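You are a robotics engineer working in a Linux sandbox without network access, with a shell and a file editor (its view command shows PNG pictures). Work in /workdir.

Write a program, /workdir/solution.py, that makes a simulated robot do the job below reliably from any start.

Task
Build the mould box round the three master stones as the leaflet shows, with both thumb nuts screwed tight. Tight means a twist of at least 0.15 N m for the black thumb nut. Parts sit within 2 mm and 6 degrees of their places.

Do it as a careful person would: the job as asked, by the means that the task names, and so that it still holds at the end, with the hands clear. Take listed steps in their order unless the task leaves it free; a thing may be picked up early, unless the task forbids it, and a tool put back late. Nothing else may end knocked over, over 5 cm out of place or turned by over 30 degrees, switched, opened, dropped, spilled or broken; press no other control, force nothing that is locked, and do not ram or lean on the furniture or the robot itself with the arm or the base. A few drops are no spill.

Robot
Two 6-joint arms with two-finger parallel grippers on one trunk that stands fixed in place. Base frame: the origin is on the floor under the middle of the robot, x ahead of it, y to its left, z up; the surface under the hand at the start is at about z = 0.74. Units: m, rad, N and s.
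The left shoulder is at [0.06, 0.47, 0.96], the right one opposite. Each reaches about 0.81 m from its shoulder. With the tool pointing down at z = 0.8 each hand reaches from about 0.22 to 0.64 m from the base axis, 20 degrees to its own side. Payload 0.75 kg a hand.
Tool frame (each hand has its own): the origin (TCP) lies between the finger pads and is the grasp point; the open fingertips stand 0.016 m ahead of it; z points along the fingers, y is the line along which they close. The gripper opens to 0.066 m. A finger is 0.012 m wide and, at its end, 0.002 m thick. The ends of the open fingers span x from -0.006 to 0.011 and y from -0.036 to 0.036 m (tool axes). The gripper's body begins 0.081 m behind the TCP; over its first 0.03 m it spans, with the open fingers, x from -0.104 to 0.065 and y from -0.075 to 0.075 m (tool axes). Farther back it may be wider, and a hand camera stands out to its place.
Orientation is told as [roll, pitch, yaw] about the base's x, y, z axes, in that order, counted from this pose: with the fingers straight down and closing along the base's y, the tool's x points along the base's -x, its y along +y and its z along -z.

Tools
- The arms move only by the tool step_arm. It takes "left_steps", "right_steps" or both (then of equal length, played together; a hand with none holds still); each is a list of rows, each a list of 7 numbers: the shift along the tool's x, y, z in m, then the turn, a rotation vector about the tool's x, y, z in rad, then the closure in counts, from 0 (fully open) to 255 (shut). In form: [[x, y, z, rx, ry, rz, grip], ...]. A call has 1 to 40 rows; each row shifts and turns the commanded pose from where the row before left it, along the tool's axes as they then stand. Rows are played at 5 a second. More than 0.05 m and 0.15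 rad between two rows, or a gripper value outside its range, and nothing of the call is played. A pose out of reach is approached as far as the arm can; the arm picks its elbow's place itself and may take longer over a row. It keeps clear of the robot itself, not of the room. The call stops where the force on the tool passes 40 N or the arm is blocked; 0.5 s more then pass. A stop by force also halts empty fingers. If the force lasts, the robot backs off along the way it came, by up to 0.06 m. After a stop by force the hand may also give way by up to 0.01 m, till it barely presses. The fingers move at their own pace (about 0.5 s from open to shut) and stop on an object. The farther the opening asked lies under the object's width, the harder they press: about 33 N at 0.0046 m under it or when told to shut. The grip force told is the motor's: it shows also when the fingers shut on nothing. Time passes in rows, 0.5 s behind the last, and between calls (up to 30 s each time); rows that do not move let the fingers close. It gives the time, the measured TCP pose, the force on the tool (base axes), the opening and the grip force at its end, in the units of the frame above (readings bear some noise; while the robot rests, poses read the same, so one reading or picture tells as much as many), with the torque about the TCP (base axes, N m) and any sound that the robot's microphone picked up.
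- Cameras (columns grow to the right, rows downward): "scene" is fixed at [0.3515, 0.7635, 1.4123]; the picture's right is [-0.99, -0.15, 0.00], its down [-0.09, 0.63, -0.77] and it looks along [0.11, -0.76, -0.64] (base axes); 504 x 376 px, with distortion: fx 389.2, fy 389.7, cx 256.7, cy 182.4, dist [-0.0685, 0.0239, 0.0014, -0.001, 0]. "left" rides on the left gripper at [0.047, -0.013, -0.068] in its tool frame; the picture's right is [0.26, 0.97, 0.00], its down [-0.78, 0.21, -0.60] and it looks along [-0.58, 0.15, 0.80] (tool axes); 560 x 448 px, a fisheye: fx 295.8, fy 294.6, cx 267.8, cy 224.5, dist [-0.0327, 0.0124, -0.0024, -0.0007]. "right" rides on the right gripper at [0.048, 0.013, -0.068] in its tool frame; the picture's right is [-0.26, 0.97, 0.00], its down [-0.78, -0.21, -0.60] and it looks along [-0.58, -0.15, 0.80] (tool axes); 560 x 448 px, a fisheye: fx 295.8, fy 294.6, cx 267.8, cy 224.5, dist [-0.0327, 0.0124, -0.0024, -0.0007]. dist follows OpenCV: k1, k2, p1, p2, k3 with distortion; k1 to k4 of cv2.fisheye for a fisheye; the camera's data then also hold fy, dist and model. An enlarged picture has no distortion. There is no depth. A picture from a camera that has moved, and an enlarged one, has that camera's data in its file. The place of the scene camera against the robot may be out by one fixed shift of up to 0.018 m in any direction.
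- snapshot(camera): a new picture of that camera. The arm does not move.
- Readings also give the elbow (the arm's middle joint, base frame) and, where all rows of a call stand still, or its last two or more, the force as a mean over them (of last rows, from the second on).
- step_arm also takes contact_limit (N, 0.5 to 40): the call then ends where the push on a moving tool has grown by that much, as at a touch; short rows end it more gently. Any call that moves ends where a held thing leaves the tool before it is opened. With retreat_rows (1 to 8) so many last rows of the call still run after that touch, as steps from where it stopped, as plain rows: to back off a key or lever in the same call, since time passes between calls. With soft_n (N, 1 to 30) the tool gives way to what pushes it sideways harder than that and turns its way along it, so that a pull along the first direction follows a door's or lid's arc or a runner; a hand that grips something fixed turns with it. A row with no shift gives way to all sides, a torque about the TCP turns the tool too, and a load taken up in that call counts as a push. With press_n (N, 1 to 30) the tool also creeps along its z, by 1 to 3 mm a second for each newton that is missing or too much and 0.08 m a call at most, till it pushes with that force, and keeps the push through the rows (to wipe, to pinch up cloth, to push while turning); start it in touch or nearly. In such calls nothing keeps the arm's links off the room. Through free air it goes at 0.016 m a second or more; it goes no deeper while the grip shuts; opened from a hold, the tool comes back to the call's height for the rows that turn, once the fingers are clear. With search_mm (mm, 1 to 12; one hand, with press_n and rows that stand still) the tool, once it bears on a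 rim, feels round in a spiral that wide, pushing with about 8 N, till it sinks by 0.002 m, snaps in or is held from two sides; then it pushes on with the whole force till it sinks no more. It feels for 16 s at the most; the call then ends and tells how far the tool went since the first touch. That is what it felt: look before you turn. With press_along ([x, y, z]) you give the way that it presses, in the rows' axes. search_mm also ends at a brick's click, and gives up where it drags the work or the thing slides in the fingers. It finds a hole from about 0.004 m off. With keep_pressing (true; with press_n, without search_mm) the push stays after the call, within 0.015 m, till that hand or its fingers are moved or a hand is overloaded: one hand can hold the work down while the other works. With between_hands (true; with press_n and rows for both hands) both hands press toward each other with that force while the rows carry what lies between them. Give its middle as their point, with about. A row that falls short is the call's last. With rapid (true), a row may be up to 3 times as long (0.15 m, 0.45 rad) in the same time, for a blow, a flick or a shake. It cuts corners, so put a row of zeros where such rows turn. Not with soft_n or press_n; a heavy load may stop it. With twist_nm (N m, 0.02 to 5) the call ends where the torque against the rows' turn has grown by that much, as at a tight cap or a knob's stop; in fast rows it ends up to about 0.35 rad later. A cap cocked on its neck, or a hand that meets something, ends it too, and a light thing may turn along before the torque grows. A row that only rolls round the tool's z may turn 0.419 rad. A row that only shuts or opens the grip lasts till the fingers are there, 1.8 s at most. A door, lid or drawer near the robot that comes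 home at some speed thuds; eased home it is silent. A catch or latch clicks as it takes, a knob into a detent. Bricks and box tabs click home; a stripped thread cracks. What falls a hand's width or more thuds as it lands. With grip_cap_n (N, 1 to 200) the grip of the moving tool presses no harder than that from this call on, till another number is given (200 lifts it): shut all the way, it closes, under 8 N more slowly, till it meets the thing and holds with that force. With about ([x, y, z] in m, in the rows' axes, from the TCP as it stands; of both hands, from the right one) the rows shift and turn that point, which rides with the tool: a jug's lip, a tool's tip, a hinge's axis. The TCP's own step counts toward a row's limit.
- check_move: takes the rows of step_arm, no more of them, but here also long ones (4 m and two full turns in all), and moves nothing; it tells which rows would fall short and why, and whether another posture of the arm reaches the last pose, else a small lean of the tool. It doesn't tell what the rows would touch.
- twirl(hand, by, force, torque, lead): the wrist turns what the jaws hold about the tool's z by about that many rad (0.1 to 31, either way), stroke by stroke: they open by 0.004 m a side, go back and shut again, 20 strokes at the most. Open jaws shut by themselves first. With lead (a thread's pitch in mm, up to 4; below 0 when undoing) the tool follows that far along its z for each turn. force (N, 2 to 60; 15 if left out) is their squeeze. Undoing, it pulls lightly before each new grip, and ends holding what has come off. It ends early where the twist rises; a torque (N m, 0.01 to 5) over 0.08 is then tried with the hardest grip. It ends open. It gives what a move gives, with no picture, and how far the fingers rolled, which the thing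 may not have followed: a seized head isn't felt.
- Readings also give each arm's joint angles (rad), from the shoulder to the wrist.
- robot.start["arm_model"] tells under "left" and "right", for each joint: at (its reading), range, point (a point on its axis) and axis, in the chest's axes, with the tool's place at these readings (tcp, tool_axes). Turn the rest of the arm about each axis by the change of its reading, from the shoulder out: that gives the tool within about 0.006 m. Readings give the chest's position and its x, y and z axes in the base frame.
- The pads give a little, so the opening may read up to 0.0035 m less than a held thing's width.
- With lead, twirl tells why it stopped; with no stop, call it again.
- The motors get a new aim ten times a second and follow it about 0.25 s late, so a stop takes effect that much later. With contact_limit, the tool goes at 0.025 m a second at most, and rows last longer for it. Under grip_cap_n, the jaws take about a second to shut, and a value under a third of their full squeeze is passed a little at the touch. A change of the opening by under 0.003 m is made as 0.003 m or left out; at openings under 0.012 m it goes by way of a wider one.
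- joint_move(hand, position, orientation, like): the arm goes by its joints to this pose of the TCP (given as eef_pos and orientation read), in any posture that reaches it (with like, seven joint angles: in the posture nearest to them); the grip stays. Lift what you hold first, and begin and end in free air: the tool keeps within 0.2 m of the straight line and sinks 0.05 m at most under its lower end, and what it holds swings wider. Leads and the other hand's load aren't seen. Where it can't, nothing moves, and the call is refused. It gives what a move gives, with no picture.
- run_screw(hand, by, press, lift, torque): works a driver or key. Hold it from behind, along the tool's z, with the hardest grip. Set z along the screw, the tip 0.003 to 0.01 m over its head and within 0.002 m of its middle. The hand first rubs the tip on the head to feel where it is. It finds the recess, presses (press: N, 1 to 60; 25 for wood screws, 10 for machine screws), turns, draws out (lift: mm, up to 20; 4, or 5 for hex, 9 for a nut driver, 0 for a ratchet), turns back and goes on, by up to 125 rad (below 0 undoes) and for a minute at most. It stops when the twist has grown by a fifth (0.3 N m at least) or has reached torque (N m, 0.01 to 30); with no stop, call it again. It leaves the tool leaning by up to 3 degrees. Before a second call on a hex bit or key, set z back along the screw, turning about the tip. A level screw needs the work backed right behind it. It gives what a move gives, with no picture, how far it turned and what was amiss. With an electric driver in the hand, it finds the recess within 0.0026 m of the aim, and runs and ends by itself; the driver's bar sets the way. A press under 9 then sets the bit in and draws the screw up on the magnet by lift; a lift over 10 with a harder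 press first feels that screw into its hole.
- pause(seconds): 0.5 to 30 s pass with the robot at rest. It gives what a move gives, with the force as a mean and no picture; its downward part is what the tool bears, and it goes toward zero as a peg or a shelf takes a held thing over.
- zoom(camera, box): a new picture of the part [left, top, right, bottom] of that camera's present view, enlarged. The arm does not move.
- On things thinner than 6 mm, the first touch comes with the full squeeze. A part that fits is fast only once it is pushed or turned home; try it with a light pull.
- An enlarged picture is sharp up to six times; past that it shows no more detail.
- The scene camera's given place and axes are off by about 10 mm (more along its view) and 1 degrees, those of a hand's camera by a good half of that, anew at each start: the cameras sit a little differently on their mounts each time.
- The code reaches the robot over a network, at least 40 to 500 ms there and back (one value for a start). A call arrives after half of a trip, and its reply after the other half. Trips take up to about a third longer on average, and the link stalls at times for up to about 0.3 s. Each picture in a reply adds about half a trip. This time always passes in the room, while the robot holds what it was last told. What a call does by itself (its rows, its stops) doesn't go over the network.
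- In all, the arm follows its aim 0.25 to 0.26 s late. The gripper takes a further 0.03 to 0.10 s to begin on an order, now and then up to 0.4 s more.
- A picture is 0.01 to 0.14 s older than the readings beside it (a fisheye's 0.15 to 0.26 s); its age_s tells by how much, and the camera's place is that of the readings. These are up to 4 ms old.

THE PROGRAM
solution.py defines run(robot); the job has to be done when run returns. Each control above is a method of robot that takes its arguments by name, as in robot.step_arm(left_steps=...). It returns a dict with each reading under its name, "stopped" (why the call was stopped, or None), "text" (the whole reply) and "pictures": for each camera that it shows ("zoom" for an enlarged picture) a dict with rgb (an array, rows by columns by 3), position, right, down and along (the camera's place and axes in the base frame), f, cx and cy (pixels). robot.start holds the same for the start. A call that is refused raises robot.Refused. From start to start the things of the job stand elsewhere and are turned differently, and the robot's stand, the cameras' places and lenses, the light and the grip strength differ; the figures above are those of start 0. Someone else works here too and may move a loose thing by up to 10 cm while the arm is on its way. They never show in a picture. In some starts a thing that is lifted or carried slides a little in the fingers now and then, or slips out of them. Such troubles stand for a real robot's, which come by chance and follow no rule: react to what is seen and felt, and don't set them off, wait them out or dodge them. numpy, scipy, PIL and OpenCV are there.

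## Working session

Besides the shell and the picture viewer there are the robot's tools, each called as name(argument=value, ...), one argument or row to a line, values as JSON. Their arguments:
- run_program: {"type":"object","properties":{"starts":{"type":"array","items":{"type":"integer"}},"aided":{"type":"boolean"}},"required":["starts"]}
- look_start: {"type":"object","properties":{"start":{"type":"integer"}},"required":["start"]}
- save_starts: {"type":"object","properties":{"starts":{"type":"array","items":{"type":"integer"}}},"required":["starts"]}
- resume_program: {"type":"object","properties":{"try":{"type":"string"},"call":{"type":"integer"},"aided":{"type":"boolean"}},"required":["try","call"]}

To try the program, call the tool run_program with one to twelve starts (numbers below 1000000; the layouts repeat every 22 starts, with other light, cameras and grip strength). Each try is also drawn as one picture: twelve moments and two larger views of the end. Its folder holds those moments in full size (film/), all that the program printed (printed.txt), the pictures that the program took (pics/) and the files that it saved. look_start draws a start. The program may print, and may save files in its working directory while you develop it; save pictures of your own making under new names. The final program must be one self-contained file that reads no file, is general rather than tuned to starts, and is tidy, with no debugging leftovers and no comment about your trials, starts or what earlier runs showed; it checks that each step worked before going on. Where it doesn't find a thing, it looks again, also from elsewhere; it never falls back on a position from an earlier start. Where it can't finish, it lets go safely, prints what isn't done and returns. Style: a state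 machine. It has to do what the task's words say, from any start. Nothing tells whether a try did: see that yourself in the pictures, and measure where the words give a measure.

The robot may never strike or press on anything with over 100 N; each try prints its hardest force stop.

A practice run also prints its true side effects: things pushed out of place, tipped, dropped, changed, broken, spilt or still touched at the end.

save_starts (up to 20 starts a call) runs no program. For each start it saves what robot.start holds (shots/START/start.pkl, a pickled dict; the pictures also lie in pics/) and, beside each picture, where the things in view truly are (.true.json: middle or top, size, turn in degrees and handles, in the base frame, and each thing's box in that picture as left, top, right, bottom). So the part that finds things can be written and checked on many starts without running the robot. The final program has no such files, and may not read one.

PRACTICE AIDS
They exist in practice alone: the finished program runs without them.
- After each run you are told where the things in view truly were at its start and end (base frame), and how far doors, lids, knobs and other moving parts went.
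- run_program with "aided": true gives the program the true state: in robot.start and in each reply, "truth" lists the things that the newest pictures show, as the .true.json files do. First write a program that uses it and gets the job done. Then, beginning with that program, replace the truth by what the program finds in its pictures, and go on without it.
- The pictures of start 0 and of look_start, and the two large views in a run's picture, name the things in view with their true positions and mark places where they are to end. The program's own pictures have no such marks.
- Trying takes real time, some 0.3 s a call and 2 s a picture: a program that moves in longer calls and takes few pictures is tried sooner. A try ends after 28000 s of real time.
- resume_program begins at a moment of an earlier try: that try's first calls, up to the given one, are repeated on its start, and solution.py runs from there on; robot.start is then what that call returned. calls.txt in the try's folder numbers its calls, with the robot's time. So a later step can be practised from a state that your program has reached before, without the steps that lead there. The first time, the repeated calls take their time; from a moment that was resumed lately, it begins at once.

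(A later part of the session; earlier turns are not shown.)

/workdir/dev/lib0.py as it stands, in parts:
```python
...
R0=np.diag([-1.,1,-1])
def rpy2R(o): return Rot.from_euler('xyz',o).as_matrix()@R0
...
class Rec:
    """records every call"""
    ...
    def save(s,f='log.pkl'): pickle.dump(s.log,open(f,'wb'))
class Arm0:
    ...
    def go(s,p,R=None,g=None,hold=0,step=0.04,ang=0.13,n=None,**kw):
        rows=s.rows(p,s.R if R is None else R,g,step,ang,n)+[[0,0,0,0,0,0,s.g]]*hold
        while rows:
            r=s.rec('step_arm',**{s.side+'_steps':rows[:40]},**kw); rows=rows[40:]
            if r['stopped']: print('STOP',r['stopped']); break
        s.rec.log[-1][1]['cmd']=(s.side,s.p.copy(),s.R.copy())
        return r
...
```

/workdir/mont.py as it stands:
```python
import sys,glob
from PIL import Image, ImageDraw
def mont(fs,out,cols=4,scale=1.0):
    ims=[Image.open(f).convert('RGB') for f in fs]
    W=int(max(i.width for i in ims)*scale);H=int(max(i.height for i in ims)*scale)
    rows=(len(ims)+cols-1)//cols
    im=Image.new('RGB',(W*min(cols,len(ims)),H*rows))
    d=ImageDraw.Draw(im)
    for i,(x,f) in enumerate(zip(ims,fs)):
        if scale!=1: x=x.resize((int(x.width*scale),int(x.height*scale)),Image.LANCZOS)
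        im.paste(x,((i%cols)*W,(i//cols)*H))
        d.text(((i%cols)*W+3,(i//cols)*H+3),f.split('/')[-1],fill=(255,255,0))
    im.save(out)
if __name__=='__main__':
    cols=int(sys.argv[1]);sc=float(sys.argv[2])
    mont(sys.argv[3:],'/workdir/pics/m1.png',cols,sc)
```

run_program(
  starts=[0],
)

```text
start 0: the program ran to its end; ended at 93 s after 103 calls; force stops 0; side effects: none; picture: runs/007_start0/film.png
truly, at the start (base frame, m): oval master stone middle [0.383, -0.349, 0.758], turned -93.0 degrees; orange sprue cone middle [0.37, 0.305, 0.768], turned 78.0 degrees; round master stone middle [0.361, -0.165, 0.758], turned -24.0 degrees; orange sprue cone middle [0.434, 0.355, 0.768], turned -52.0 degrees; small master stone middle [0.37, -0.01, 0.758], turned -32.0 degrees; orange sprue cone middle [0.464, 0.299, 0.768], turned -119.0 degrees; long white wall middle [0.493, 0.214, 0.774], turned 0.0 degrees; long white wall middle [0.493, 0.259, 0.774], turned 0.0 degrees; teal cross wall middle [0.553, -0.196, 0.771], turned 0.0 degrees; teal cross wall middle [0.553, -0.243, 0.771], turned 0.0 degrees; teal cross wall middle [0.553, -0.29, 0.771], turned 0.0 degrees; teal cross wall middle [0.553, -0.337, 0.771], turned 0.0 degrees; black thumb nut middle [0.619, 0.303, 0.757], turned 88.0 degrees; black thumb nut middle [0.626, 0.415, 0.755], turned -162.0 degrees; mould box base middle [0.513, 0.009, 0.785], turned -90.0 degrees; casting work board middle [0.493, 0.009, 0.754], turned -90.0 degrees
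truly, at the end (base frame, m): oval master stone middle [0.383, -0.349, 0.758], turned -93.0 degrees; orange sprue cone middle [0.37, 0.305, 0.768], turned 78.0 degrees; round master stone middle [0.361, -0.165, 0.758], turned -24.0 degrees; orange sprue cone middle [0.434, 0.355, 0.768], turned -52.0 degrees; small master stone middle [0.37, -0.01, 0.758], turned -32.0 degrees; orange sprue cone middle [0.464, 0.299, 0.768], turned -119.0 degrees; long white wall middle [0.493, 0.214, 0.774], turned 0.0 degrees; long white wall middle [0.493, 0.259, 0.774], turned 0.0 degrees; teal cross wall middle [0.553, -0.196, 0.771], turned 0.0 degrees; teal cross wall middle [0.553, -0.243, 0.771], turned 0.0 degrees; teal cross wall middle [0.553, -0.29, 0.771], turned 0.0 degrees; teal cross wall middle [0.553, -0.337, 0.771], turned 0.0 degrees; black thumb nut middle [0.619, 0.303, 0.757], turned 88.0 degrees; black thumb nut middle [0.626, 0.415, 0.755], turned -162.0 degrees; casting work board middle [0.493, 0.009, 0.754], turned -90.0 degrees; mould box base middle [0.513, 0.009, 0.785], turned -90.0 degrees
 t 71.1 cmd [0.  0.  4.5] meas [-0.8 -0.2 -7.4] [16. 14.  4.] [2.1, -2.0, -4.9]
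ax2 t 71.8 cmd [0. 0. 6.] meas [-1.6  0.5 -6.9] [19. 17.  4.] [2.1, -1.9, -6.1]
ax2 t 72.6 cmd [0.  0.  7.5] meas [-2.3  1.1 -6.6] [21. 21.  4.] [-4.0, 2.0, -5.9]
ax2 t 73.3 cmd [0. 0. 9.] meas [-2.5  1.2 -6. ] [23. 23.  3.] [-3.6, 1.9, -7.2]
ax2 t 74.1 cmd [ 0.   0.  10.5] meas [-2.5  1.2 -5.7] [23. 23.  3.] [-1.4, -0.1, -7.0]
ax2 t 74.9 cmd [ 0.  0. 12.] meas [-2.7  1.3 -5.2] [24. 25.  3.] [-2.5, 1.4, -7.1]
ax2 t 75.6 cmd [ 0.   0.  10.5] meas [-2.3  1.2 -4.5] [23. 23.  3.] [-2.8, 2.0, -7.8]
ax2 t 76.4 cmd [0. 0. 9.] meas [-2.2  1.1 -4.3] [23. 23.  3.] [10.1, -8.1, -2.0]
ax2 t 77.1 cmd [0.  0.  7.5] meas [-1.5  1.  -4.5] [21. 19.  4.] [11.9, -10.0, -1.0]
ax2 t 77.9 cmd [0. 0. 6.] meas [-1.   0.7 -4.4] [18. 18.  3.] [9.4, -7.9, -0.3]
ax2 t 78.7 cmd [0.  0.  4.5] meas [-1.   0.3 -4.9] [16. 16.  3.] [14.3, -10.9, -1.2]
ax2 t 79.4 cmd [0. 0. 3.] meas [-0.6  0.  -5.1] [14. 12.  3.] [13.3, -10.4, 0.9]
ax2 t 80.2 cmd [0.  0.  1.5] meas [-0.3  0.  -5.2] [14. 12.  3.] [7.7, -7.2, 1.0]
ax2 t 80.9 cmd [0. 0. 0.] meas [-1.   0.4 -7.5] [14. 12.  3.] [9.6, -7.7, -0.4]
ax2 t 81.7 cmd [ 0.   0.  -1.5] meas [-0.8  0.3 -7.5] [12. 10.  3.] [8.1, -6.0, 0.8]
ax2 t 82.5 cmd [ 0.  0. -3.] meas [-0.6  0.1 -7.5] [12.  8.  3.] [6.7, -6.1, 0.8]
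ax2 t 83.2 cmd [ 0.   0.  -4.5] meas [-0.3 -0.1 -8.3] [9. 7. 3.] [10.4, -8.1, 2.8]
ax2 t 84.0 cmd [ 0.  0. -6.] meas [-0.2 -0.2 -8.4] [8. 5. 3.] [8.0, -5.8, 1.6]
ax2 t 84.7 cmd [ 0.   0.  -7.5] meas [ 0.1 -0.5 -8.6] [7. 3. 3.] [7.9, -6.2, 2.6]
ax2 t 85.5 cmd [ 0.  0. -9.] meas [ 0.  -0.3 -9.9] [7. 3. 3.] [4.0, -3.0, 0.9]
ax2 t 86.2 cmd [  0.    0.  -10.5] meas [  0.5  -0.7 -10. ] [5. 2. 4.] [4.8, -4.4, 2.4]
ax2 t 87.0 cmd [  0.   0. -12.] meas [  0.9  -1.1 -10.4] [ 2. -2.  3.] [6.4, -5.3, 4.1]
ax2 t 87.9 cmd [  0.    0.  -10.5] meas [  0.8  -1.  -10.6] [ 4. -2.  3.] [3.0, -3.1, 1.9]
ax2 t 88.7 cmd [ 0.  0. -9.] meas [  0.8  -0.9 -10.7] [ 4. -2.  3.] [-0.8, -0.8, 0.2]
ax2 t 89.5 cmd [ 0.   0.  -7.5] meas [ -0.3  -0.2 -10.6] [7. 3. 4.] [-7.1, 5.2, -2.4]
ax2 t 90.2 cmd [ 0.  0. -6.] meas [ -0.8   0.2 -10.4] [9. 5. 4.] [-9.6, 6.9, -3.3]
ax2 t 91.0 cmd [ 0.   0.  -4.5] meas [-1.   0.7 -9.7] [10.  9.  4.] [-9.6, 8.5, -3.4]
ax2 t 91.7 cmd [ 0.  0. -3.] meas [-0.9  0.7 -9.5] [10.  9.  4.] [-5.9, 4.4, -3.1]
ax2 t 92.5 cmd [ 0.   0.  -1.5] meas [-1.3  1.  -9.3] [12. 10.  4.] [-8.2, 5.6, -3.6]
ax2 t 93.3 cmd [0. 0. 0.] meas [-1.2  0.9 -8.4] [14. 12.  4.] [-7.8, 5.6, -4.5]
```

```bash
cd /workdir; cat > dev/kin.py <<'E'
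import numpy as np
from scipy.spatial.transform import Rotation as Rot
def rv(v): return Rot.from_rotvec(v).as_matrix()
def lg(R): return Rot.from_matrix(R).as_rotvec()
J6=[0,1,3,4,5,6]
class Kin:
    def __init__(s,start,side):
        m=start['arm_model'][side]
        s.at=np.array(m['at'])[J6]; s.rng=np.array(m['range'])[J6]
        s.pt=np.array(m['point'])[J6]+np.array(start['chest position']); s.ax=np.array(m['axis'])[J6]
        s.ax/=np.linalg.norm(s.ax,axis=1)[:,None]
        s.tcp=np.array(m['tcp'])+np.array(start['chest position']); s.R=np.array(m['tool_axes']).T
        U,_,V=np.linalg.svd(s.R); s.R=U@V
    def fk(s,q,jac=False):
        R=np.eye(3);t=np.zeros(3);P=[];A=[]
        for j in range(6):
            P.append(R@s.pt[j]+t);A.append(R@s.ax[j])
            Rj=rv(s.ax[j]*(q[j]-s.at[j])); t=t+R@(s.pt[j]-Rj@s.pt[j]); R=R@Rj
        p=R@s.tcp+t
        if jac:
            P=np.array(P);A=np.array(A)
            return p,R@s.R,np.vstack([np.cross(A,p-P).T,A.T]),P,A
        return p,R@s.R
    def ik(s,p,R,q):
        q=np.array(q,float)
        for i in range(50):
            p1,R1,J,_,_=s.fk(q,True); e=np.r_[p-p1,lg(R@R1.T)]
            if np.abs(e).max()<1e-7:break
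            d=np.linalg.solve(J.T@J+1e-6*np.eye(6),J.T@e); q+=d*min(1,0.3/np.abs(d).max())
        return q,np.abs(e).max()
E
python3 - <<'E'
import sys; sys.path.insert(0,'/workdir/dev')
from lib0 import *; from kin import *
np.set_printoptions(linewidth=200,suppress=True)
log=pickle.load(open('/workdir/runs/007_start0/log.pkl','rb'))
K=Kin(log[0][2],'left'); print(K.fk(np.zeros(6),True))
q0=None
for n,kw,r in log[1:]:
    q=np.array(r['left_joint angles'])[J6]
    if 'cmd' in kw: qc,_=K.ik(kw['cmd'][1],kw['cmd'][2],q)
    qm,_=K.ik(np.array(r['left_eef_pos']),rpy2R(r['left_orientation']),q)
    if q0 is None:q0=qc
    print('%5.1f'%r['t'],np.round((qc-q0)*1e3,0).astype(int),np.round((qm-q0)*1e3,1),np.round((qm-qc)*1e3,0).astype(int),np.round((np.array(r['left_eef_pos'])-[0.46,0.15,0.88])*1e3,1))
E
```

```text
(array([0.11955479, 0.46989326, 1.75960127]), array([[ 0.99999934,  0.00090206, -0.00071248],
       [-0.00090206,  0.99999959, -0.00000013],
       [ 0.00071248,  0.00000077,  0.99999975]]), array([[-0.00000674,  0.79970127,  0.49970089, -0.00008966,  0.19971326, -0.00003654],
       [-0.05955479, -0.00002398, -0.00001498,  0.00007731, -0.00001998,  0.00004061],
       [-0.        , -0.05955479,  0.00002085,  0.00000001,  0.00005461,  0.        ],
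       [ 0.        ,  0.00002998,  0.00002998, -0.00011229,  0.00010003, -0.00008696],
       [ 0.        ,  1.        ,  1.        , -0.00002833,  0.99999999, -0.00000057],
       [-1.        ,  0.        , -0.        , -0.99999999, -0.00000311, -1.        ]]), array([[0.06      , 0.4699    , 0.9119    ],
       [0.06      , 0.4699    , 0.9599    ],
       [0.11957565, 0.46988   , 1.25990039],
       [0.11959845, 0.46997443, 1.45988299],
       [0.11960941, 0.46991069, 1.55988802],
       [0.11958715, 0.46992974, 1.66459513]]), array([[ 0.        ,  0.        , -1.        ],
       [ 0.00002998,  1.        ,  0.        ],
       [ 0.00002998,  1.        , -0.        ],
       [-0.00011229, -0.00002833, -0.99999999],
       [ 0.00010003,  0.99999999, -0.00000311],
       [-0.00008696, -0.00000057, -1.        ]]))
  1.8 [0 0 0 0 0 0] [ -3.4 -15.6  14.5  -2.8   5.8   0.4] [ -3 -16  14  -3   6   0] [-1.8  4.3  3.8]
  3.3 [0 0 0 0 0 0] [-3.  -9.2  7.3 -2.8  6.6  0.8] [-3 -9  7 -3  7  1] [-0.8  3.3  2.6]
  4.8 [0 0 0 0 0 0] [-2.3 -9.2  6.9 -4.1  5.4  1.8] [-2 -9  7 -4  5  2] [-0.6  3.   2.7]
  6.4 [0 0 0 0 0 0] [-2.6 -9.6  7.7 -2.4  3.8  1.1] [ -3 -10   8  -2   4   1] [-0.6  2.8  2.7]
  8.0 [0 0 0 0 0 0] [-2.5 -8.9  6.4 -2.4  4.3  1.3] [-2 -9  6 -2  4  1] [-0.5  2.6  2.7]
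  9.5 [0 0 0 0 0 0] [-2.1 -7.9  4.7 -2.4  5.1  0.6] [-2 -8  5 -2  5  1] [-0.4  2.3  2.7]
 20.0 [0 0 0 0 0 0] [-0.4 -5.8  4.  -3.7  2.1  2.7] [ 0 -6  4 -4  2  3] [-0.3  1.4  1.8]
 20.8 [-2  4 -8  0  3 -2] [-0.7 -6.2  4.8 -2.9  1.1  2.2] [  1 -10  12  -3  -2   4] [-0.3  1.4  1.8]
 21.6 [ -4   9 -15   0   7  -4] [ -0.7   0.3 -12.6  -3.3   8.5   2.2] [ 3 -8  3 -3  2  6] [ 2.1 -0.4  3.5]
 22.3 [ -5  13 -23   0  10  -5] [ -1.1   3.5 -16.7  -3.3   9.3   1.8] [ 4 -9  6 -3 -1  7] [ 2.8 -0.7  3. ]
 23.1 [ -7  17 -31   0  14  -7] [ -2.7   8.  -24.   -3.3  12.1   0.2] [ 5 -9  7 -3 -2  7] [ 4.2 -0.8  2.8]
 23.8 [ -9  22 -39   0  17  -9] [ -4.7  10.4 -28.7  -3.2  14.4  -1.8] [  4 -11  10  -3  -3   7] [ 5.4 -0.4  2.9]
 24.6 [-11  26 -47   0  21 -11] [ -6.6  17.3 -41.7  -2.6  21.3  -3.9] [ 4 -9  5 -3  1  7] [ 7.3 -0.8  3.1]
 25.4 [-13  31 -55   0  24 -13] [ -8.7  20.4 -43.9  -4.2  21.5  -5.6] [  4 -10  11  -4  -3   7] [8.4 0.1 2.1]
 26.1 [-14  35 -63   0  28 -14] [-10.7  28.5 -58.1  -4.2  27.6  -7.6] [ 4 -6  5 -4  0  7] [10.7 -0.4  2. ]
 26.9 [-13  31 -55   0  24 -13] [-11.5  28.1 -57.6  -2.6  26.4  -8.8] [ 1 -2 -3 -3  2  4] [10.9 -0.4  2.1]
 27.6 [-11  26 -47   0  21 -11] [-10.9  28.1 -56.2  -4.2  26.2  -7.7] [ 0  2 -9 -4  6  3] [10.6 -0.2  1.7]
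 28.4 [ -9  22 -39   0  17  -9] [-11.4  27.9 -50.7  -2.8  27.4  -8.6] [ -2   6 -12  -3  10   0] [9.2 0.9 0.2]
 29.2 [ -7  17 -31   0  14  -7] [-10.   27.2 -44.5  -2.8  22.   -5.3] [ -3  10 -14  -3   8   2] [ 8.3  0.7 -1.2]
 30.0 [ -5  13 -23   0  10  -5] [ -7.4  28.  -32.1  -4.5  16.4  -3.1] [-2 15 -9 -4  6  2] [ 5.7  1.4 -5.2]
 30.8 [ -4   9 -15   0   7  -4] [ -5.7  29.3 -25.   -3.6  13.8  -0.7] [ -2  21 -10  -4   7   3] [ 3.8  1.6 -7.9]
 31.5 [-2  4 -8  0  3 -2] [ -3.5  28.2 -17.8  -2.3   9.2   0.1] [ -2  24 -10  -2   6   2] [ 2.1  1.2 -9.4]
 32.3 [0 0 0 0 0 0] [-1.5 27.3 -9.7 -3.6  6.9  2.4] [ -2  27 -10  -4   7   2] [  0.2   1.7 -11.2]
 33.0 [ 2 -4  8  0 -3  2] [-0.1 27.8 -4.5 -3.3  6.2  3.7] [ -2  32 -12  -3  10   2] [ -1.4   2.  -12.9]
 33.8 [ 4 -8 15  0 -7  4] [ 1.6 26.9  0.9 -2.   3.2  4.9] [ -2  35 -14  -2  10   1] [ -2.8   1.7 -14. ]
 34.5 [  6 -13  23   0 -10   6] [ 2.2 23.6 11.6 -2.9 -2.1  5.9] [ -3  36 -11  -3   8   0] [ -4.3   2.7 -15.3]
 35.3 [  7 -17  30   0 -13   7] [ 4.8 18.1 21.1 -3.5 -6.9  8.7] [-3 35 -9 -4  6  1] [ -6.1   2.6 -15.2]
 36.0 [  9 -21  37   0 -16   9] [ 7.3 14.5 26.6 -3.4 -8.7 11.1] [ -2  35 -11  -3   8   2] [ -7.6   2.2 -14.9]
 36.8 [ 11 -25  44   0 -19  11] [  9.   10.2  32.9  -3.4 -10.8  12.8] [ -2  35 -12  -3   9   2] [ -9.    2.2 -14.5]
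 37.6 [ 13 -29  52   0 -23  13] [ 11.2   8.3  38.5  -3.3 -14.4  15. ] [ -2  37 -13  -3   8   2] [-10.3   1.8 -15.1]
 38.3 [ 15 -33  59   0 -26  15] [ 12.1   1.9  46.4  -3.3 -16.   15.8] [ -3  35 -12  -3  10   1] [-11.7   2.4 -14.1]
 39.1 [ 13 -29  52   0 -23  13] [ 13.1   0.6  48.3  -4.5 -18.2  18.3] [ 0 30 -3 -5  4  5] [-11.9   2.2 -14. ]
 39.8 [ 11 -25  44   0 -19  11] [ 12.5  -0.   48.8  -3.  -19.2  16.3] [ 1 25  4 -3  0  5] [-11.8   2.1 -13.8]
 40.6 [  9 -21  37   0 -16   9] [ 12.9  -0.3  44.3  -4.  -18.8  17. ] [ 4 21  7 -4 -3  8] [-10.8   1.3 -12.4]
 41.4 [  7 -17  30   0 -13   7] [ 11.3   0.1  36.1  -3.6 -15.2  14.3] [ 4 17  6 -4 -2  7] [ -9.    0.8 -10.3]
 42.1 [  6 -13  23   0 -10   6] [10.7 -1.2 29.1 -3.4 -9.8 13.6] [ 5 11  7 -3  0  8] [-8.   0.3 -7.7]
 42.9 [ 4 -8 15  0 -7  4] [ 7.4  0.3 17.7 -3.8 -3.4 10.5] [ 4  9  3 -4  3  7] [-5.4  0.4 -5.2]
 43.6 [ 2 -4  8  0 -3  2] [ 6.3 -0.2 10.9 -4.  -1.1  9.5] [ 4  4  3 -4  2  8] [-3.8 -0.1 -3. ]
 44.4 [0 0 0 0 0 0] [ 4.4 -1.2  1.1 -3.2  2.6  7.3] [ 4 -1  1 -3  3  7] [-1.6 -0.8  0.3]
 45.1 [-2 -3  6  0 -3 -2] [ 3.2 -0.8  0.1 -3.2  3.3  6.1] [ 5  3 -6 -3  6  8] [-1.1 -0.4  0.4]
 45.9 [-5 -7 12  0 -5 -5] [ 0.   0.1 -1.5 -3.3  4.   3. ] [  5   7 -14  -3   9   8] [0.1 0.7 0.4]
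 46.7 [ -7 -10  18   0  -8  -7] [-2.4  0.2  4.3 -3.1  3.1  0.4] [  4  10 -14  -3  11   7] [-0.3  2.6 -1.3]
 47.4 [ -9 -13  24   0 -10  -9] [-5.4 -0.3 11.4 -2.  -0.6 -2.8] [  4  13 -13  -2  10   6] [-0.5  4.4 -3.1]
 48.2 [-12 -17  30   0 -13 -12] [-6.2 -0.3 17.8 -3.3 -2.2 -3.3] [  5  16 -12  -3  11   8] [-1.3  5.9 -4.9]
 48.9 [-14 -20  36   0 -16 -14] [-9.6  0.8 20.  -3.1 -1.9 -6.7] [  4  21 -16  -3  14   7] [-0.9  7.7 -6.1]
 49.7 [-16 -23  41   0 -18 -16] [-11.8  -1.3  29.7  -2.5  -8.8 -10.1] [  4  22 -12  -3   9   6] [-1.3  9.3 -7.8]
 50.5 [-19 -26  47   0 -21 -19] [-14.   -0.4  33.1  -2.5  -8.1 -11.4] [  5  26 -14  -2  12   7] [-1.6 10.9 -9.2]
 51.2 [-16 -23  41   0 -18 -16] [-14.3  -0.4  32.8  -2.5  -7.8 -11.6] [ 2 23 -8 -2 10  5] [-1.5 11.  -9.1]
 52.0 [-14 -20  36   0 -16 -14] [-13.8  -1.7  34.7  -3.7  -9.9 -10.7] [ 0 18 -1 -4  6  3] [-1.5 11.  -9. ]
 52.8 [-12 -17  30   0 -13 -12] [-13.7  -1.5  31.9  -4.2  -9.5  -9.5] [-2 15  2 -4  4  2] [-0.9 10.6 -8.3]
 53.5 [ -9 -13  24   0 -10  -9] [-10.1  -1.6  27.4  -4.2  -9.9  -4.9] [-1 12  4 -4  1  4] [-0.9  8.3 -7. ]
 54.4 [ -7 -10  18   0  -8  -7] [-9.4 -1.5 18.8 -2.8 -6.2 -4.5] [-2  9  1 -3  2  2] [ 0.1  6.7 -4.6]
 55.2 [-5 -7 12  0 -5 -5] [-5.6 -1.4 13.7 -4.1 -2.8 -1.4] [-1  5  2 -4  3  3] [-0.3  4.9 -3.2]
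 55.9 [-2 -3  6  0 -3 -2] [-3.7 -1.   4.3 -4.1 -0.1  0.5] [-1  2 -2 -4  3  3] [ 0.8  2.8 -0.7]
 56.7 [0 0 0 0 0 0] [-2.7 -1.5  0.2 -4.6  2.2  1.6] [-3 -1  0 -5  2  2] [1.1 2.  0.7]
 57.4 [ 2  3 -6  0  3  2] [-1.  -0.6 -4.8 -2.3  5.9  2.6] [-3 -4  1 -2  3  0] [0.8 0.6 1.7]
 58.2 [  5   7 -12   0   5   5] [  2.2   1.3 -10.   -3.3   4.8   6.1] [-2 -6  2 -3 -1  2] [ 1.1 -1.5  2.2]
 59.0 [  7  10 -18   0   8   7] [  4.5   5.6 -18.3  -3.3   8.8   8.4] [-2 -5  0 -3  1  2] [ 1.3 -3.2  2.4]
 59.7 [  9  14 -25   0  11   9] [  6.9   8.6 -24.3  -3.3  11.9  10.8] [-2 -5  0 -3  1  2] [ 1.2 -4.7  2.6]
 60.5 [ 11  17 -31   0  14  11] [  9.7   9.9 -27.4  -3.3  13.6  13.6] [-2 -7  4 -3  0  2] [ 0.6 -6.1  2.8]
 61.2 [ 14  21 -37   0  16  14] [ 11.5  14.1 -34.9  -3.3  16.9  15.4] [-2 -7  2 -3  0  2] [ 0.9 -7.5  2.8]
 62.0 [ 16  24 -44   0  19  16] [ 13.7  18.3 -38.6  -3.3  16.4  17.6] [-2 -6  5 -3 -3  2] [ 0.8 -8.9  1.7]
 62.7 [ 18  28 -50   0  22  18] [ 15.2  21.5 -45.   -2.   21.2  18.8] [-3 -7  5 -2 -1  1] [  0.6 -10.1   1.9]
 63.5 [ 16  24 -44   0  19  16] [ 15.4  21.8 -45.3  -2.   21.2  18.9] [ 0 -3 -2 -2  2  3] [  0.6 -10.2   1.8]
 64.2 [ 14  21 -37   0  16  14] [ 16.   22.8 -47.   -3.6  23.2  19.9] [  2   2 -10  -4   7   6] [  0.6 -10.2   1.8]
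 65.0 [ 11  17 -31   0  14  11] [ 15.7  22.3 -41.7  -3.2  21.9  18.6] [  4   5 -11  -3   8   7] [-0.3 -9.4  0.5]
 65.8 [  9  14 -25   0  11   9] [ 13.4  21.9 -35.1  -4.3  19.1  16.6] [  4   8 -10  -4   8   8] [-0.4 -7.5 -1.2]
 66.5 [  7  10 -18   0   8   7] [ 10.2  23.1 -35.4  -3.   19.9  13. ] [  3  13 -17  -3  12   6] [ 0.4 -6.3 -1.7]
 67.3 [  5   7 -12   0   5   5] [  7.9  22.3 -25.3  -3.5  14.7  10.9] [  3  15 -13  -3   9   6] [-0.2 -4.2 -4.2]
 68.1 [ 2  3 -6  0  3  2] [  6.8  21.9 -17.6  -3.8  10.2   9.8] [  5  18 -11  -4   8   8] [-0.8 -2.9 -6.2]
 68.8 [0 0 0 0 0 0] [  4.6  21.3 -14.   -4.8   9.3   8. ] [  5  21 -14  -5   9   8] [-0.6 -1.4 -6.9]
 69.6 [ 0 -2 -2  0  4  0] [  3.5  21.  -13.5  -4.8   9.1   6.9] [  4  23 -11  -5   5   7] [-0.3 -0.9 -6.9]
 70.3 [ 0 -3 -5  0  8  0] [  2.7  21.5 -11.9  -3.5   8.5   5.6] [ 3 25 -7 -3  1  6] [-0.5 -0.5 -7.6]
 71.1 [ 0 -5 -7  0 12  0] [  2.7  21.8 -13.1  -3.8  12.2   7.7] [ 3 27 -6 -4  0  8] [-0.8 -0.2 -7.4]
 71.8 [ 0 -6 -9  0 16  0] [  2.8  20.4 -12.3  -4.2  17.1   7.8] [ 3 27 -3 -4  1  8] [-1.6  0.5 -6.9]
 72.6 [  0  -8 -12   0  20   0] [  2.3  19.9 -12.4  -3.2  22.    7.1] [ 2 28 -1 -3  2  7] [-2.3  1.1 -6.6]
 73.3 [  0 -10 -14   0  24   0] [  2.6  20.5 -15.5  -3.6  27.3   6.3] [ 3 30 -1 -4  4  6] [-2.5  1.2 -6. ]
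 74.1 [  0 -11 -17   0  28   0] [  2.6  20.2 -15.9  -3.6  28.1   6.3] [ 3 31  1 -4  0  6] [-2.5  1.2 -5.7]
 74.9 [  0 -13 -19   0  32   0] [  2.5  20.4 -18.1  -3.1  32.2   6. ] [ 2 33  1 -3  0  6] [-2.7  1.3 -5.2]
 75.6 [  0 -11 -17   0  28   0] [  2.3  19.4 -18.7  -3.6  31.6   6.1] [ 2 31 -2 -4  4  6] [-2.3  1.2 -4.5]
 76.4 [  0 -10 -14   0  24   0] [  2.4  19.7 -19.9  -3.6  32.6   6.1] [ 2 29 -6 -4  9  6] [-2.2  1.1 -4.3]
 77.1 [  0  -8 -12   0  20   0] [  2.   18.9 -17.9  -4.5  27.    7.1] [ 2 27 -6 -5  7  7] [-1.5  1.  -4.5]
 77.9 [ 0 -6 -9  0 16  0] [  1.2  19.  -18.4  -2.8  24.8   4.8] [ 1 25 -9 -3  9  5] [-1.   0.7 -4.4]
 78.7 [ 0 -5 -7  0 12  0] [  1.7  18.4 -15.6  -2.5  19.8   5.3] [ 2 23 -9 -2  8  5] [-1.   0.3 -4.9]
 79.4 [ 0 -3 -5  0  8  0] [  2.   17.2 -12.9  -3.5  13.8   6. ] [ 2 20 -8 -3  6  6] [-0.6  0.  -5.1]
 80.2 [ 0 -2 -2  0  4  0] [  1.7  18.2 -14.3  -3.5  14.3   5.6] [  2  20 -12  -3  10   6] [-0.3  0.  -5.2]
 80.9 [0 0 0 0 0 0] [ 1.9 17.9 -5.8 -3.5  6.   5.9] [ 2 18 -6 -3  6  6] [-1.   0.4 -7.5]
 81.7 [ 0  2  2  0 -4  0] [ 1.7 16.6 -3.5 -3.2  2.2  5.6] [ 2 15 -6 -3  6  6] [-0.8  0.3 -7.5]
 82.5 [ 0  3  4  0 -8  0] [ 2.3 16.5 -3.4 -4.5  0.6  6.5] [ 2 13 -8 -4  8  7] [-0.6  0.1 -7.5]
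 83.2 [  0   5   7   0 -12   0] [ 1.5 16.8 -1.1 -2.7 -4.6  5.3] [ 2 12 -8 -3  7  5] [-0.3 -0.1 -8.3]
 84.0 [  0   7   9   0 -16   0] [ 1.8 15.9  0.9 -3.2 -7.9  5.7] [ 2  9 -8 -3  8  6] [-0.2 -0.2 -8.4]
 84.7 [  0   9  11   0 -19   0] [  2.   16.    1.3  -3.7 -10.6   6.1] [  2   8 -10  -4   9   6] [ 0.1 -0.5 -8.6]
 85.5 [  0  10  13   0 -23   0] [  1.8  16.8   4.5  -3.7 -14.5   6. ] [ 2  7 -9 -4  9  6] [ 0.  -0.3 -9.9]
 86.2 [  0  12  15   0 -27   0] [  1.5  17.8   3.1  -2.8 -16.2   6.3] [  1   6 -12  -3  11   6] [  0.5  -0.7 -10. ]
 87.0 [  0  14  17   0 -31   0] [  1.7  16.7   6.4  -3.  -23.4   5.6] [  2   3 -11  -3   8   6] [  0.9  -1.1 -10.4]
 87.9 [  0  12  15   0 -27   0] [  2.2  17.3   6.   -4.6 -22.4   6.7] [ 2  5 -9 -5  5  7] [  0.8  -1.  -10.6]
 88.7 [  0  10  13   0 -23   0] [  2.1  17.2   6.5  -4.6 -22.8   6.5] [ 2  7 -7 -5  1  7] [  0.8  -0.9 -10.7]
 89.5 [  0   9  11   0 -19   0] [  2.1  16.6   7.3  -3.7 -17.2   7.2] [ 2  8 -4 -4  2  7] [ -0.3  -0.2 -10.6]
 90.2 [  0   7   9   0 -16   0] [  2.2  16.1   7.6  -4.  -14.1   7.4] [ 2  9 -1 -4  2  7] [ -0.8   0.2 -10.4]
 91.0 [  0   5   7   0 -12   0] [ 1.  16.3  4.8 -2.2 -7.8  5.6] [ 1 11 -2 -2  4  6] [-1.   0.7 -9.7]
 91.7 [ 0  3  4  0 -8  0] [ 0.9 16.3  4.  -2.2 -7.1  5.5] [ 1 13  0 -2  1  5] [-0.9  0.7 -9.5]
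 92.5 [ 0  2  2  0 -4  0] [ 1.3 15.7  4.4 -3.2 -4.8  6.2] [ 1 14  2 -3 -1  6] [-1.3  1.  -9.3]
 93.3 [0 0 0 0 0 0] [ 1.4 17.2 -1.4 -3.5  2.3  6.4] [ 1 17 -1 -3  2  6] [-1.2  0.9 -8.4]
```

```bash
cd /workdir; cat > solution.py <<'E'
import sys; sys.path.insert(0,'/workdir/dev')
from lib0 import *
def Rl(yaw,lean=0,az=0):
    return rv(np.array([np.sin(az),-np.cos(az),0])*lean)@rpy2R([0,0,yaw])
def run(robot):
    rec=Rec(robot); L=Arm0(rec,'left'); Rr=Arm0(rec,'right')
    def shot(A,zs=()):
        rec('pause',seconds=0.5)
        rec('snapshot',camera=A.side)
        for b in zs: rec('zoom',camera=A.side,box=b)
    Z=[[130,20,410,300]]
    Rr.go([0.33,-0.35,1.03],R0)
    for p,R in [([0.50,0.13,0.87],Rl(0)),([0.48,0.05,0.87],Rl(0,0.3,-0.7)),([0.45,0.13,0.85],Rl(-0.8,0.2,-0.7)),([0.46,0.16,0.86],Rl(-1.57)),([0.46,0.0,0.88],Rl(-1.57,0.4,-1.0)),
                ([0.46,0.22,0.87],Rl(-1.57)),([0.40,0.25,0.86],Rl(-1.57)),([0.52,0.25,0.86],Rl(-1.57)),([0.40,0.24,0.86],Rl(0)),([0.55,0.24,0.86],Rl(0)),([0.57,0.37,0.83],Rl(0)),([0.48,0.31,0.83],Rl(0)),([0.48,0.33,0.82],Rl(0,0.6,0)),([0.29,0.11,0.83],Rl(-0.8)),([0.40,0.0,0.95],Rl(-0.8))]:
        L.go(p,R); shot(L,Z)
    L.go([0.35,0.35,1.03],R0)
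    for p,R in [([0.50,-0.11,0.87],Rl(0)),([0.48,-0.03,0.87],Rl(0,0.3,0.7)),([0.45,-0.11,0.85],Rl(0.8,0.2,0.7)),([0.46,-0.14,0.86],Rl(1.57)),([0.46,0.02,0.88],Rl(1.57,0.4,1.0)),
                ([0.50,-0.22,0.87],Rl(1.57)),([0.50,-0.32,0.85],Rl(1.57,0.3,1.57)),([0.50,-0.27,0.86],Rl(0)),([0.58,-0.27,0.86],Rl(0)),([0.49,-0.39,0.83],Rl(0)),([0.337,-0.215,0.81],Rl(0)),([0.337,-0.215,0.81],Rl(0,0.6,0)),([0.40,-0.1,0.95],Rl(0.8))]:
        Rr.go(p,R); shot(Rr,Z)
    rec.save()
E
```

```text
(no output)
```

run_program(
  starts=[4],
  aided=true,
)

```text
start 4: the program ran to its end; ended at 129 s after 114 calls; force stops 0; side effects: none; picture: runs/008_start4/film.png
truly, at the start (base frame, m): oval master stone middle [0.49, -0.388, 0.758], turned -89.0 degrees; orange sprue cone middle [0.581, 0.096, 0.768], turned 63.0 degrees; round master stone middle [0.337, -0.215, 0.758], turned 164.0 degrees; orange sprue cone middle [0.486, 0.303, 0.768], turned -4.0 degrees; small master stone middle [0.29, 0.109, 0.758], turned -86.0 degrees; orange sprue cone middle [0.331, 0.366, 0.768], turned 65.0 degrees; long white wall middle [0.443, 0.214, 0.774], turned 0.0 degrees; long white wall middle [0.443, 0.259, 0.774], turned 0.0 degrees; teal cross wall middle [0.503, -0.196, 0.771], turned 0.0 degrees; teal cross wall middle [0.503, -0.243, 0.771], turned 0.0 degrees; teal cross wall middle [0.503, -0.29, 0.771], turned 0.0 degrees; teal cross wall middle [0.503, -0.337, 0.771], turned 0.0 degrees; black thumb nut middle [0.579, 0.382, 0.757], turned 52.0 degrees; black thumb nut middle [0.431, 0.404, 0.757], turned -155.0 degrees; mould box base middle [0.463, 0.009, 0.785], turned -90.0 degrees; casting work board middle [0.443, 0.009, 0.754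], turned -90.0 degrees
truly, at the end (base frame, m): oval master stone middle [0.485, -0.45, 0.758], turned -86.0 degrees; orange sprue cone middle [0.55, 0.039, 0.768], turned 67.0 degrees; round master stone middle [0.323, -0.285, 0.758], turned 167.0 degrees; orange sprue cone middle [0.452, 0.21, 0.757], turned -83.0 degrees; small master stone middle [0.257, 0.036, 0.757], turned -87.0 degrees; orange sprue cone middle [0.289, 0.301, 0.757], turned 94.0 degrees; long white wall middle [0.407, 0.147, 0.774], turned 3.0 degrees; long white wall middle [0.403, 0.194, 0.774], turned 3.0 degrees; teal cross wall middle [0.488, -0.257, 0.771], turned 3.0 degrees; teal cross wall middle [0.491, -0.304, 0.771], turned 3.0 degrees; teal cross wall middle [0.493, -0.351, 0.771], turned 3.0 degrees; teal cross wall middle [0.496, -0.398, 0.771], turned 3.0 degrees; black thumb nut middle [0.534, 0.324, 0.757], turned 55.0 degrees; black thumb nut middle [0.385, 0.338, 0.757], turned -152.0 degrees; mould box base middle [0.437, -0.054, 0.785], turned -87.0 degrees; casting work board middle [0.417, -0.056, 0.754], turned -87.0 degrees
```

```bash
cd /workdir; python3 - <<'E'
import pickle
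log=pickle.load(open('/workdir/runs/008_start4/log.pkl','rb'))
last=None
for i,(n,kw,r) in enumerate(log):
    if 't' in r: t=r['t']
    for th in r.get('truth',[]):
        if th['name'] in('mould box base',):
            k=(th['centre'],th['yaw'])
            if k!=last: print(i,n,t,k); last=k
E
python3 mont.py 5 0.72 $(ls runs/008_start4/pics/*_left.png | tail -n +2)
```

```text
0 start 0.0 ([0.463, 0.009, 0.785], -90.0)
54 step_arm 60.9 ([0.437, -0.054, 0.785], -87.0)
```

View /workdir/pics/m1.png

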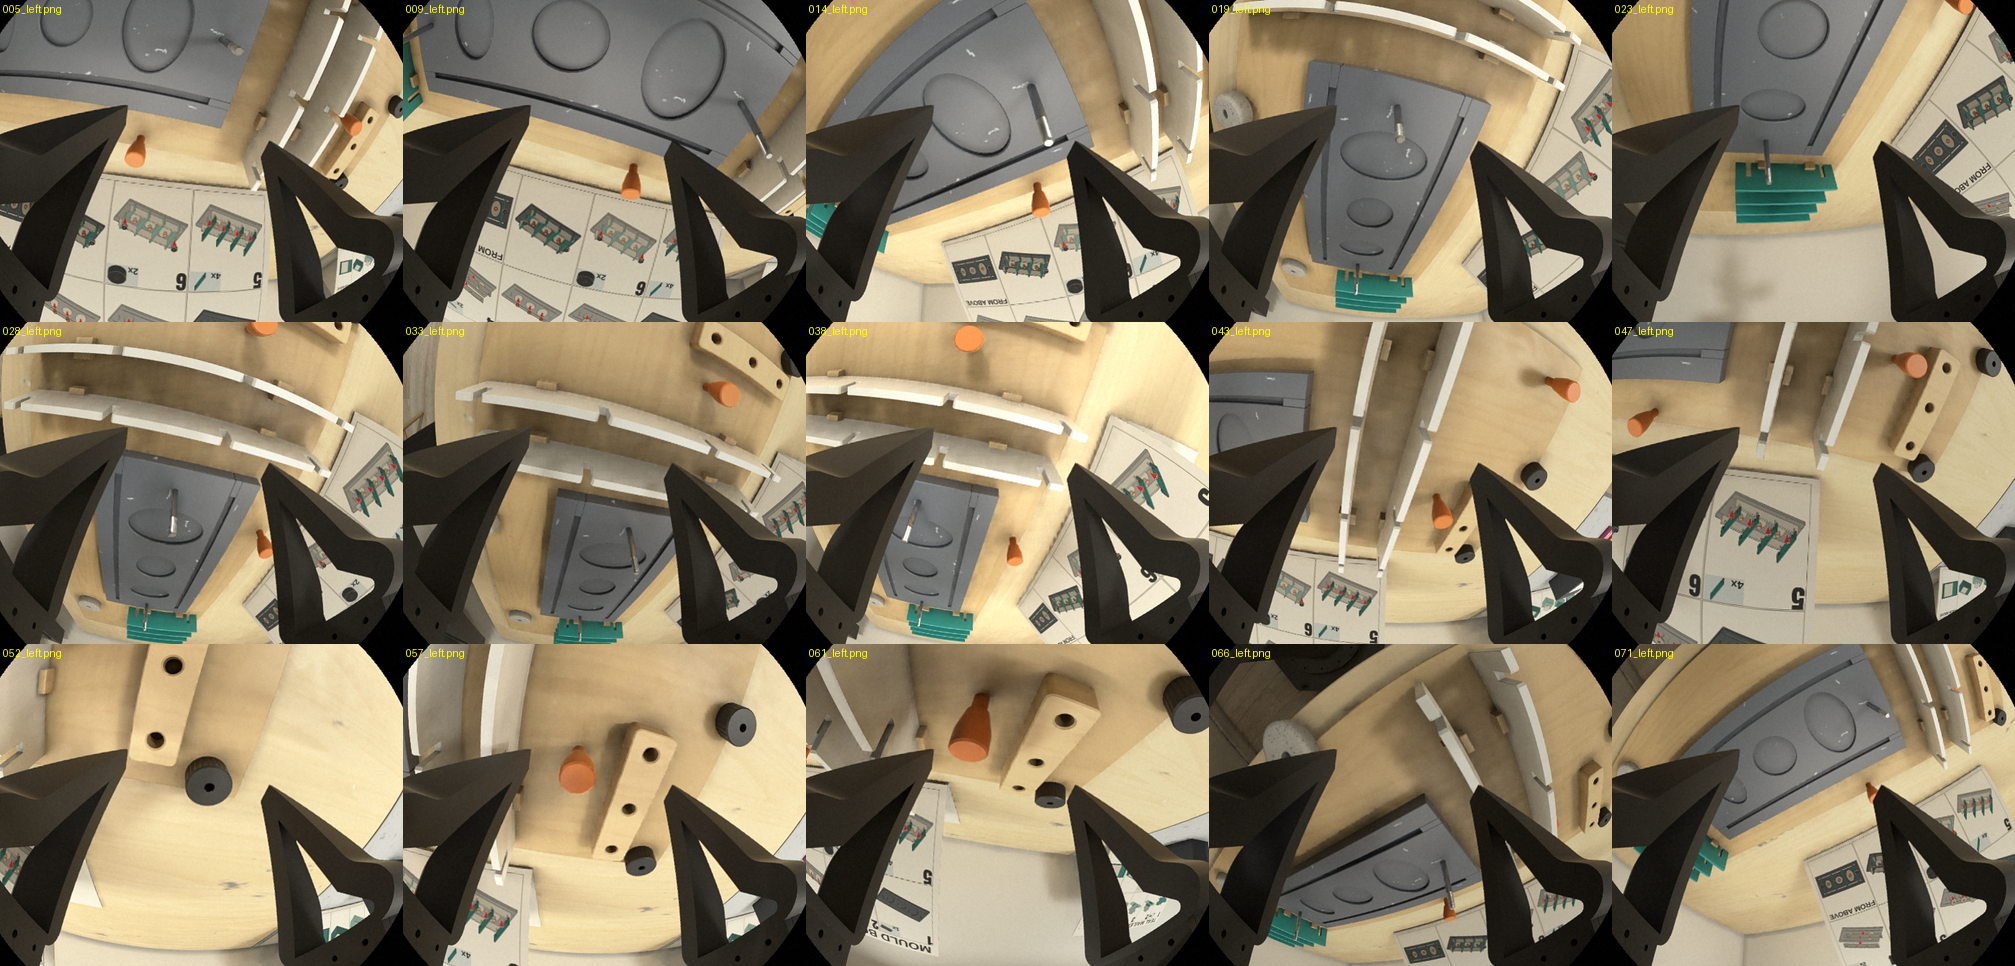

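```bash
cd /workdir; python3 - <<'E'
import pickle
log=pickle.load(open('/workdir/runs/008_start4/log.pkl','rb'))
for i in (50,51,54,55):
    n,kw,r=log[i]; print(i,n,kw.get('cmd',[0,0])[1],r['left_eef_pos'],r['left_force'],r['stopped'],[k for k in r if 'sound' in k], r['text'][-120:])
E
python3 mont.py 5 0.72 $(ls runs/008_start4/pics/*_right.png | tail -n +2)
```

```text
50 step_arm [0.48 0.33 0.82] [0.4799, 0.3314, 0.8089] [12.5, -5.2, -9.3] None [] f: [4.538, -1.571]
chest position: [0.0, 0.0001, 0.9601]
chest axes: [[1.0, 0.0, 0.0], [0.0, 1.0, 0.0], [0.0, 0.0, 1.0]]
51 pause 0 [0.4797, 0.3309, 0.8096] [11.2, -5.5, -10.2] None [] , -0.4711, 1.2659]
chest position: [0.0, 0.0001, 0.9601]
chest axes: [[1.0, 0.0, 0.0], [0.0, 1.0, 0.0], [0.0, 0.0, 1.0]]
54 step_arm [0.29 0.11 0.83] [0.2911, 0.1138, 0.8342] [-7.7, 11.5, 1.4] None [] f: [3.142, -2.793]
chest position: [0.0, 0.0001, 0.9601]
chest axes: [[1.0, 0.0, 0.0], [0.0, 1.0, 0.0], [0.0, 0.0, 1.0]]
55 pause 0 [0.2906, 0.1128, 0.8341] [-6.8, 12.4, 0.5] None [] , -0.4711, 1.2659]
chest position: [0.0, 0.0001, 0.9601]
chest axes: [[1.0, 0.0, 0.0], [0.0, 1.0, 0.0], [0.0, 0.0, 1.0]]
```

View /workdir/pics/m1.png

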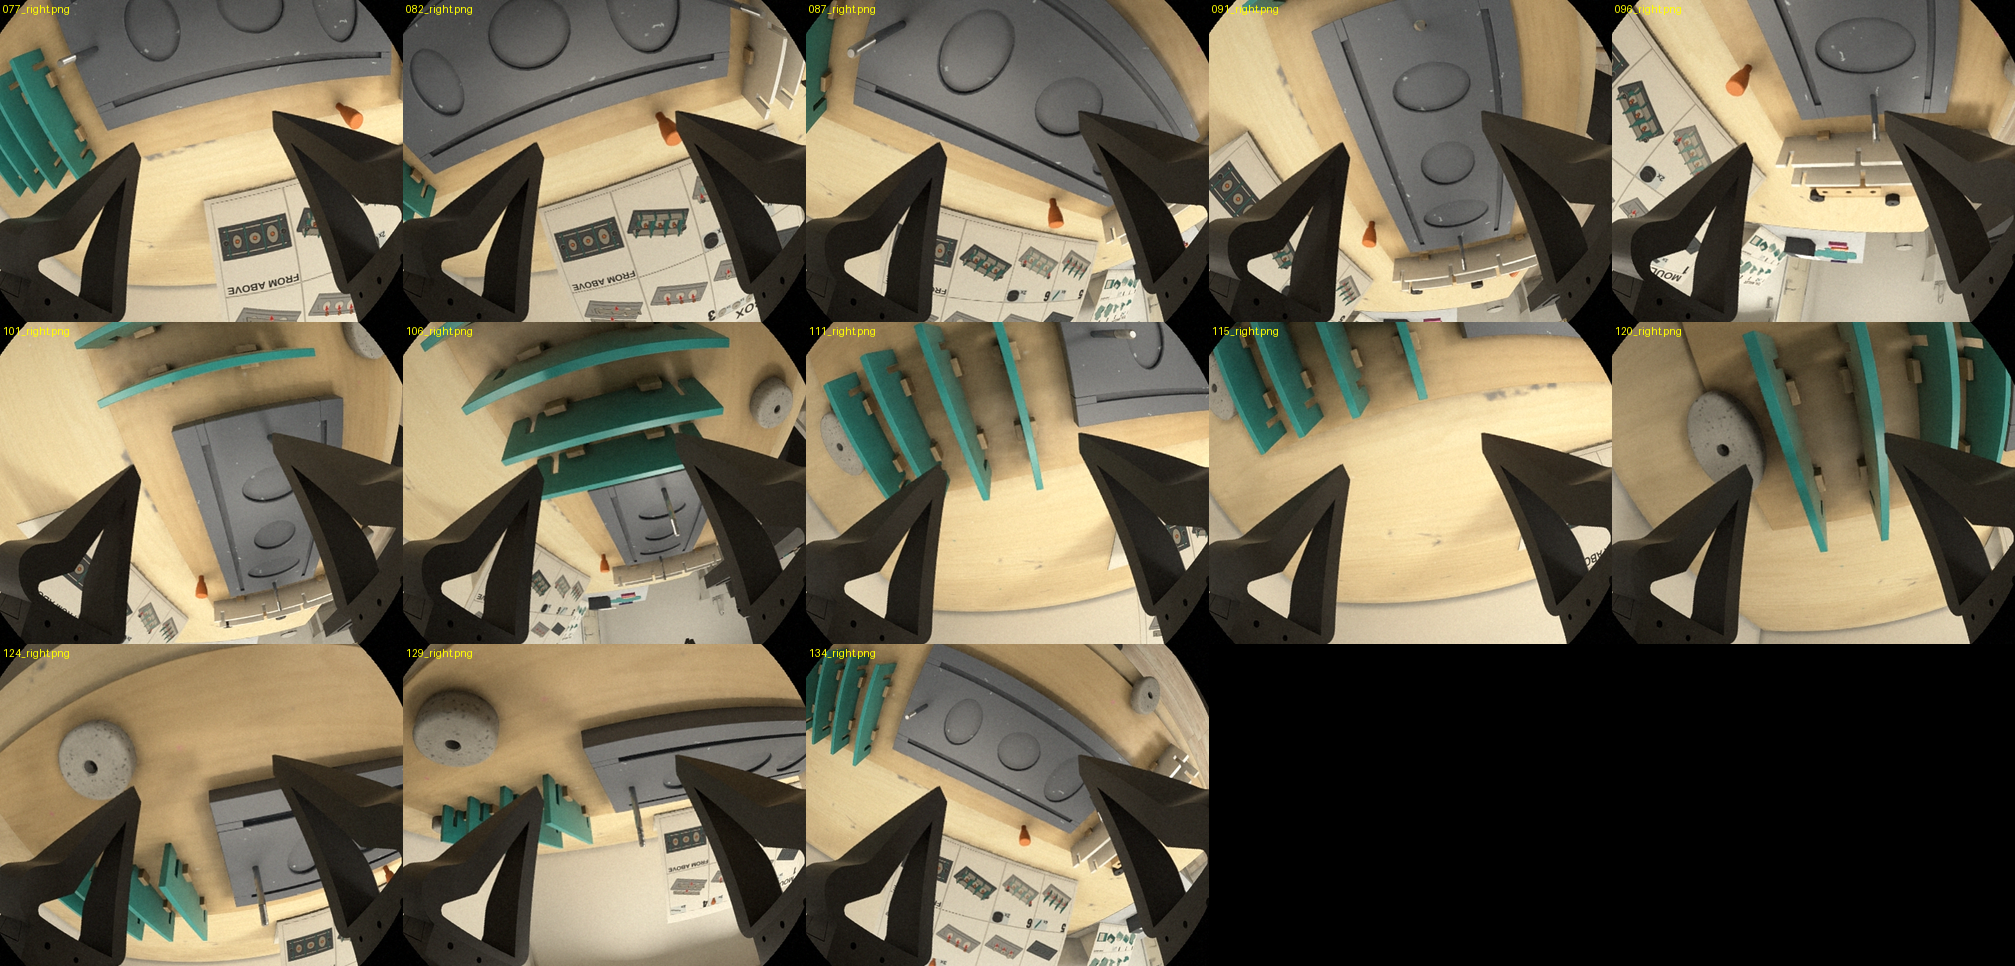

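```bash
cd /workdir; P=runs/008_start4/pics; ls $P/*zoom.png | tr '\n' ' '; Z=($(ls $P/*zoom.png)); python3 mont.py 3 1 ${Z[2]} ${Z[3]} ${Z[6]} ${Z[9]} ${Z[10]} ${Z[12]} ${Z[21]} ${Z[24]} ${Z[17]}
```

```text
runs/008_start4/pics/006_zoom.png runs/008_start4/pics/010_zoom.png runs/008_start4/pics/015_zoom.png runs/008_start4/pics/020_zoom.png runs/008_start4/pics/024_zoom.png runs/008_start4/pics/029_zoom.png runs/008_start4/pics/034_zoom.png runs/008_start4/pics/039_zoom.png runs/008_start4/pics/044_zoom.png runs/008_start4/pics/048_zoom.png runs/008_start4/pics/053_zoom.png runs/008_start4/pics/058_zoom.png runs/008_start4/pics/062_zoom.png runs/008_start4/pics/067_zoom.png runs/008_start4/pics/072_zoom.png runs/008_start4/pics/078_zoom.png runs/008_start4/pics/083_zoom.png runs/008_start4/pics/088_zoom.png runs/008_start4/pics/092_zoom.png runs/008_start4/pics/097_zoom.png runs/008_start4/pics/102_zoom.png runs/008_start4/pics/107_zoom.png runs/008_start4/pics/112_zoom.png runs/008_start4/pics/116_zoom.png runs/008_start4/pics/121_zoom.png runs/008_start4/pics/126_zoom.png runs/008_start4/pics/130_zoom.png runs/008_start4/pics/135_zoom.png 
```

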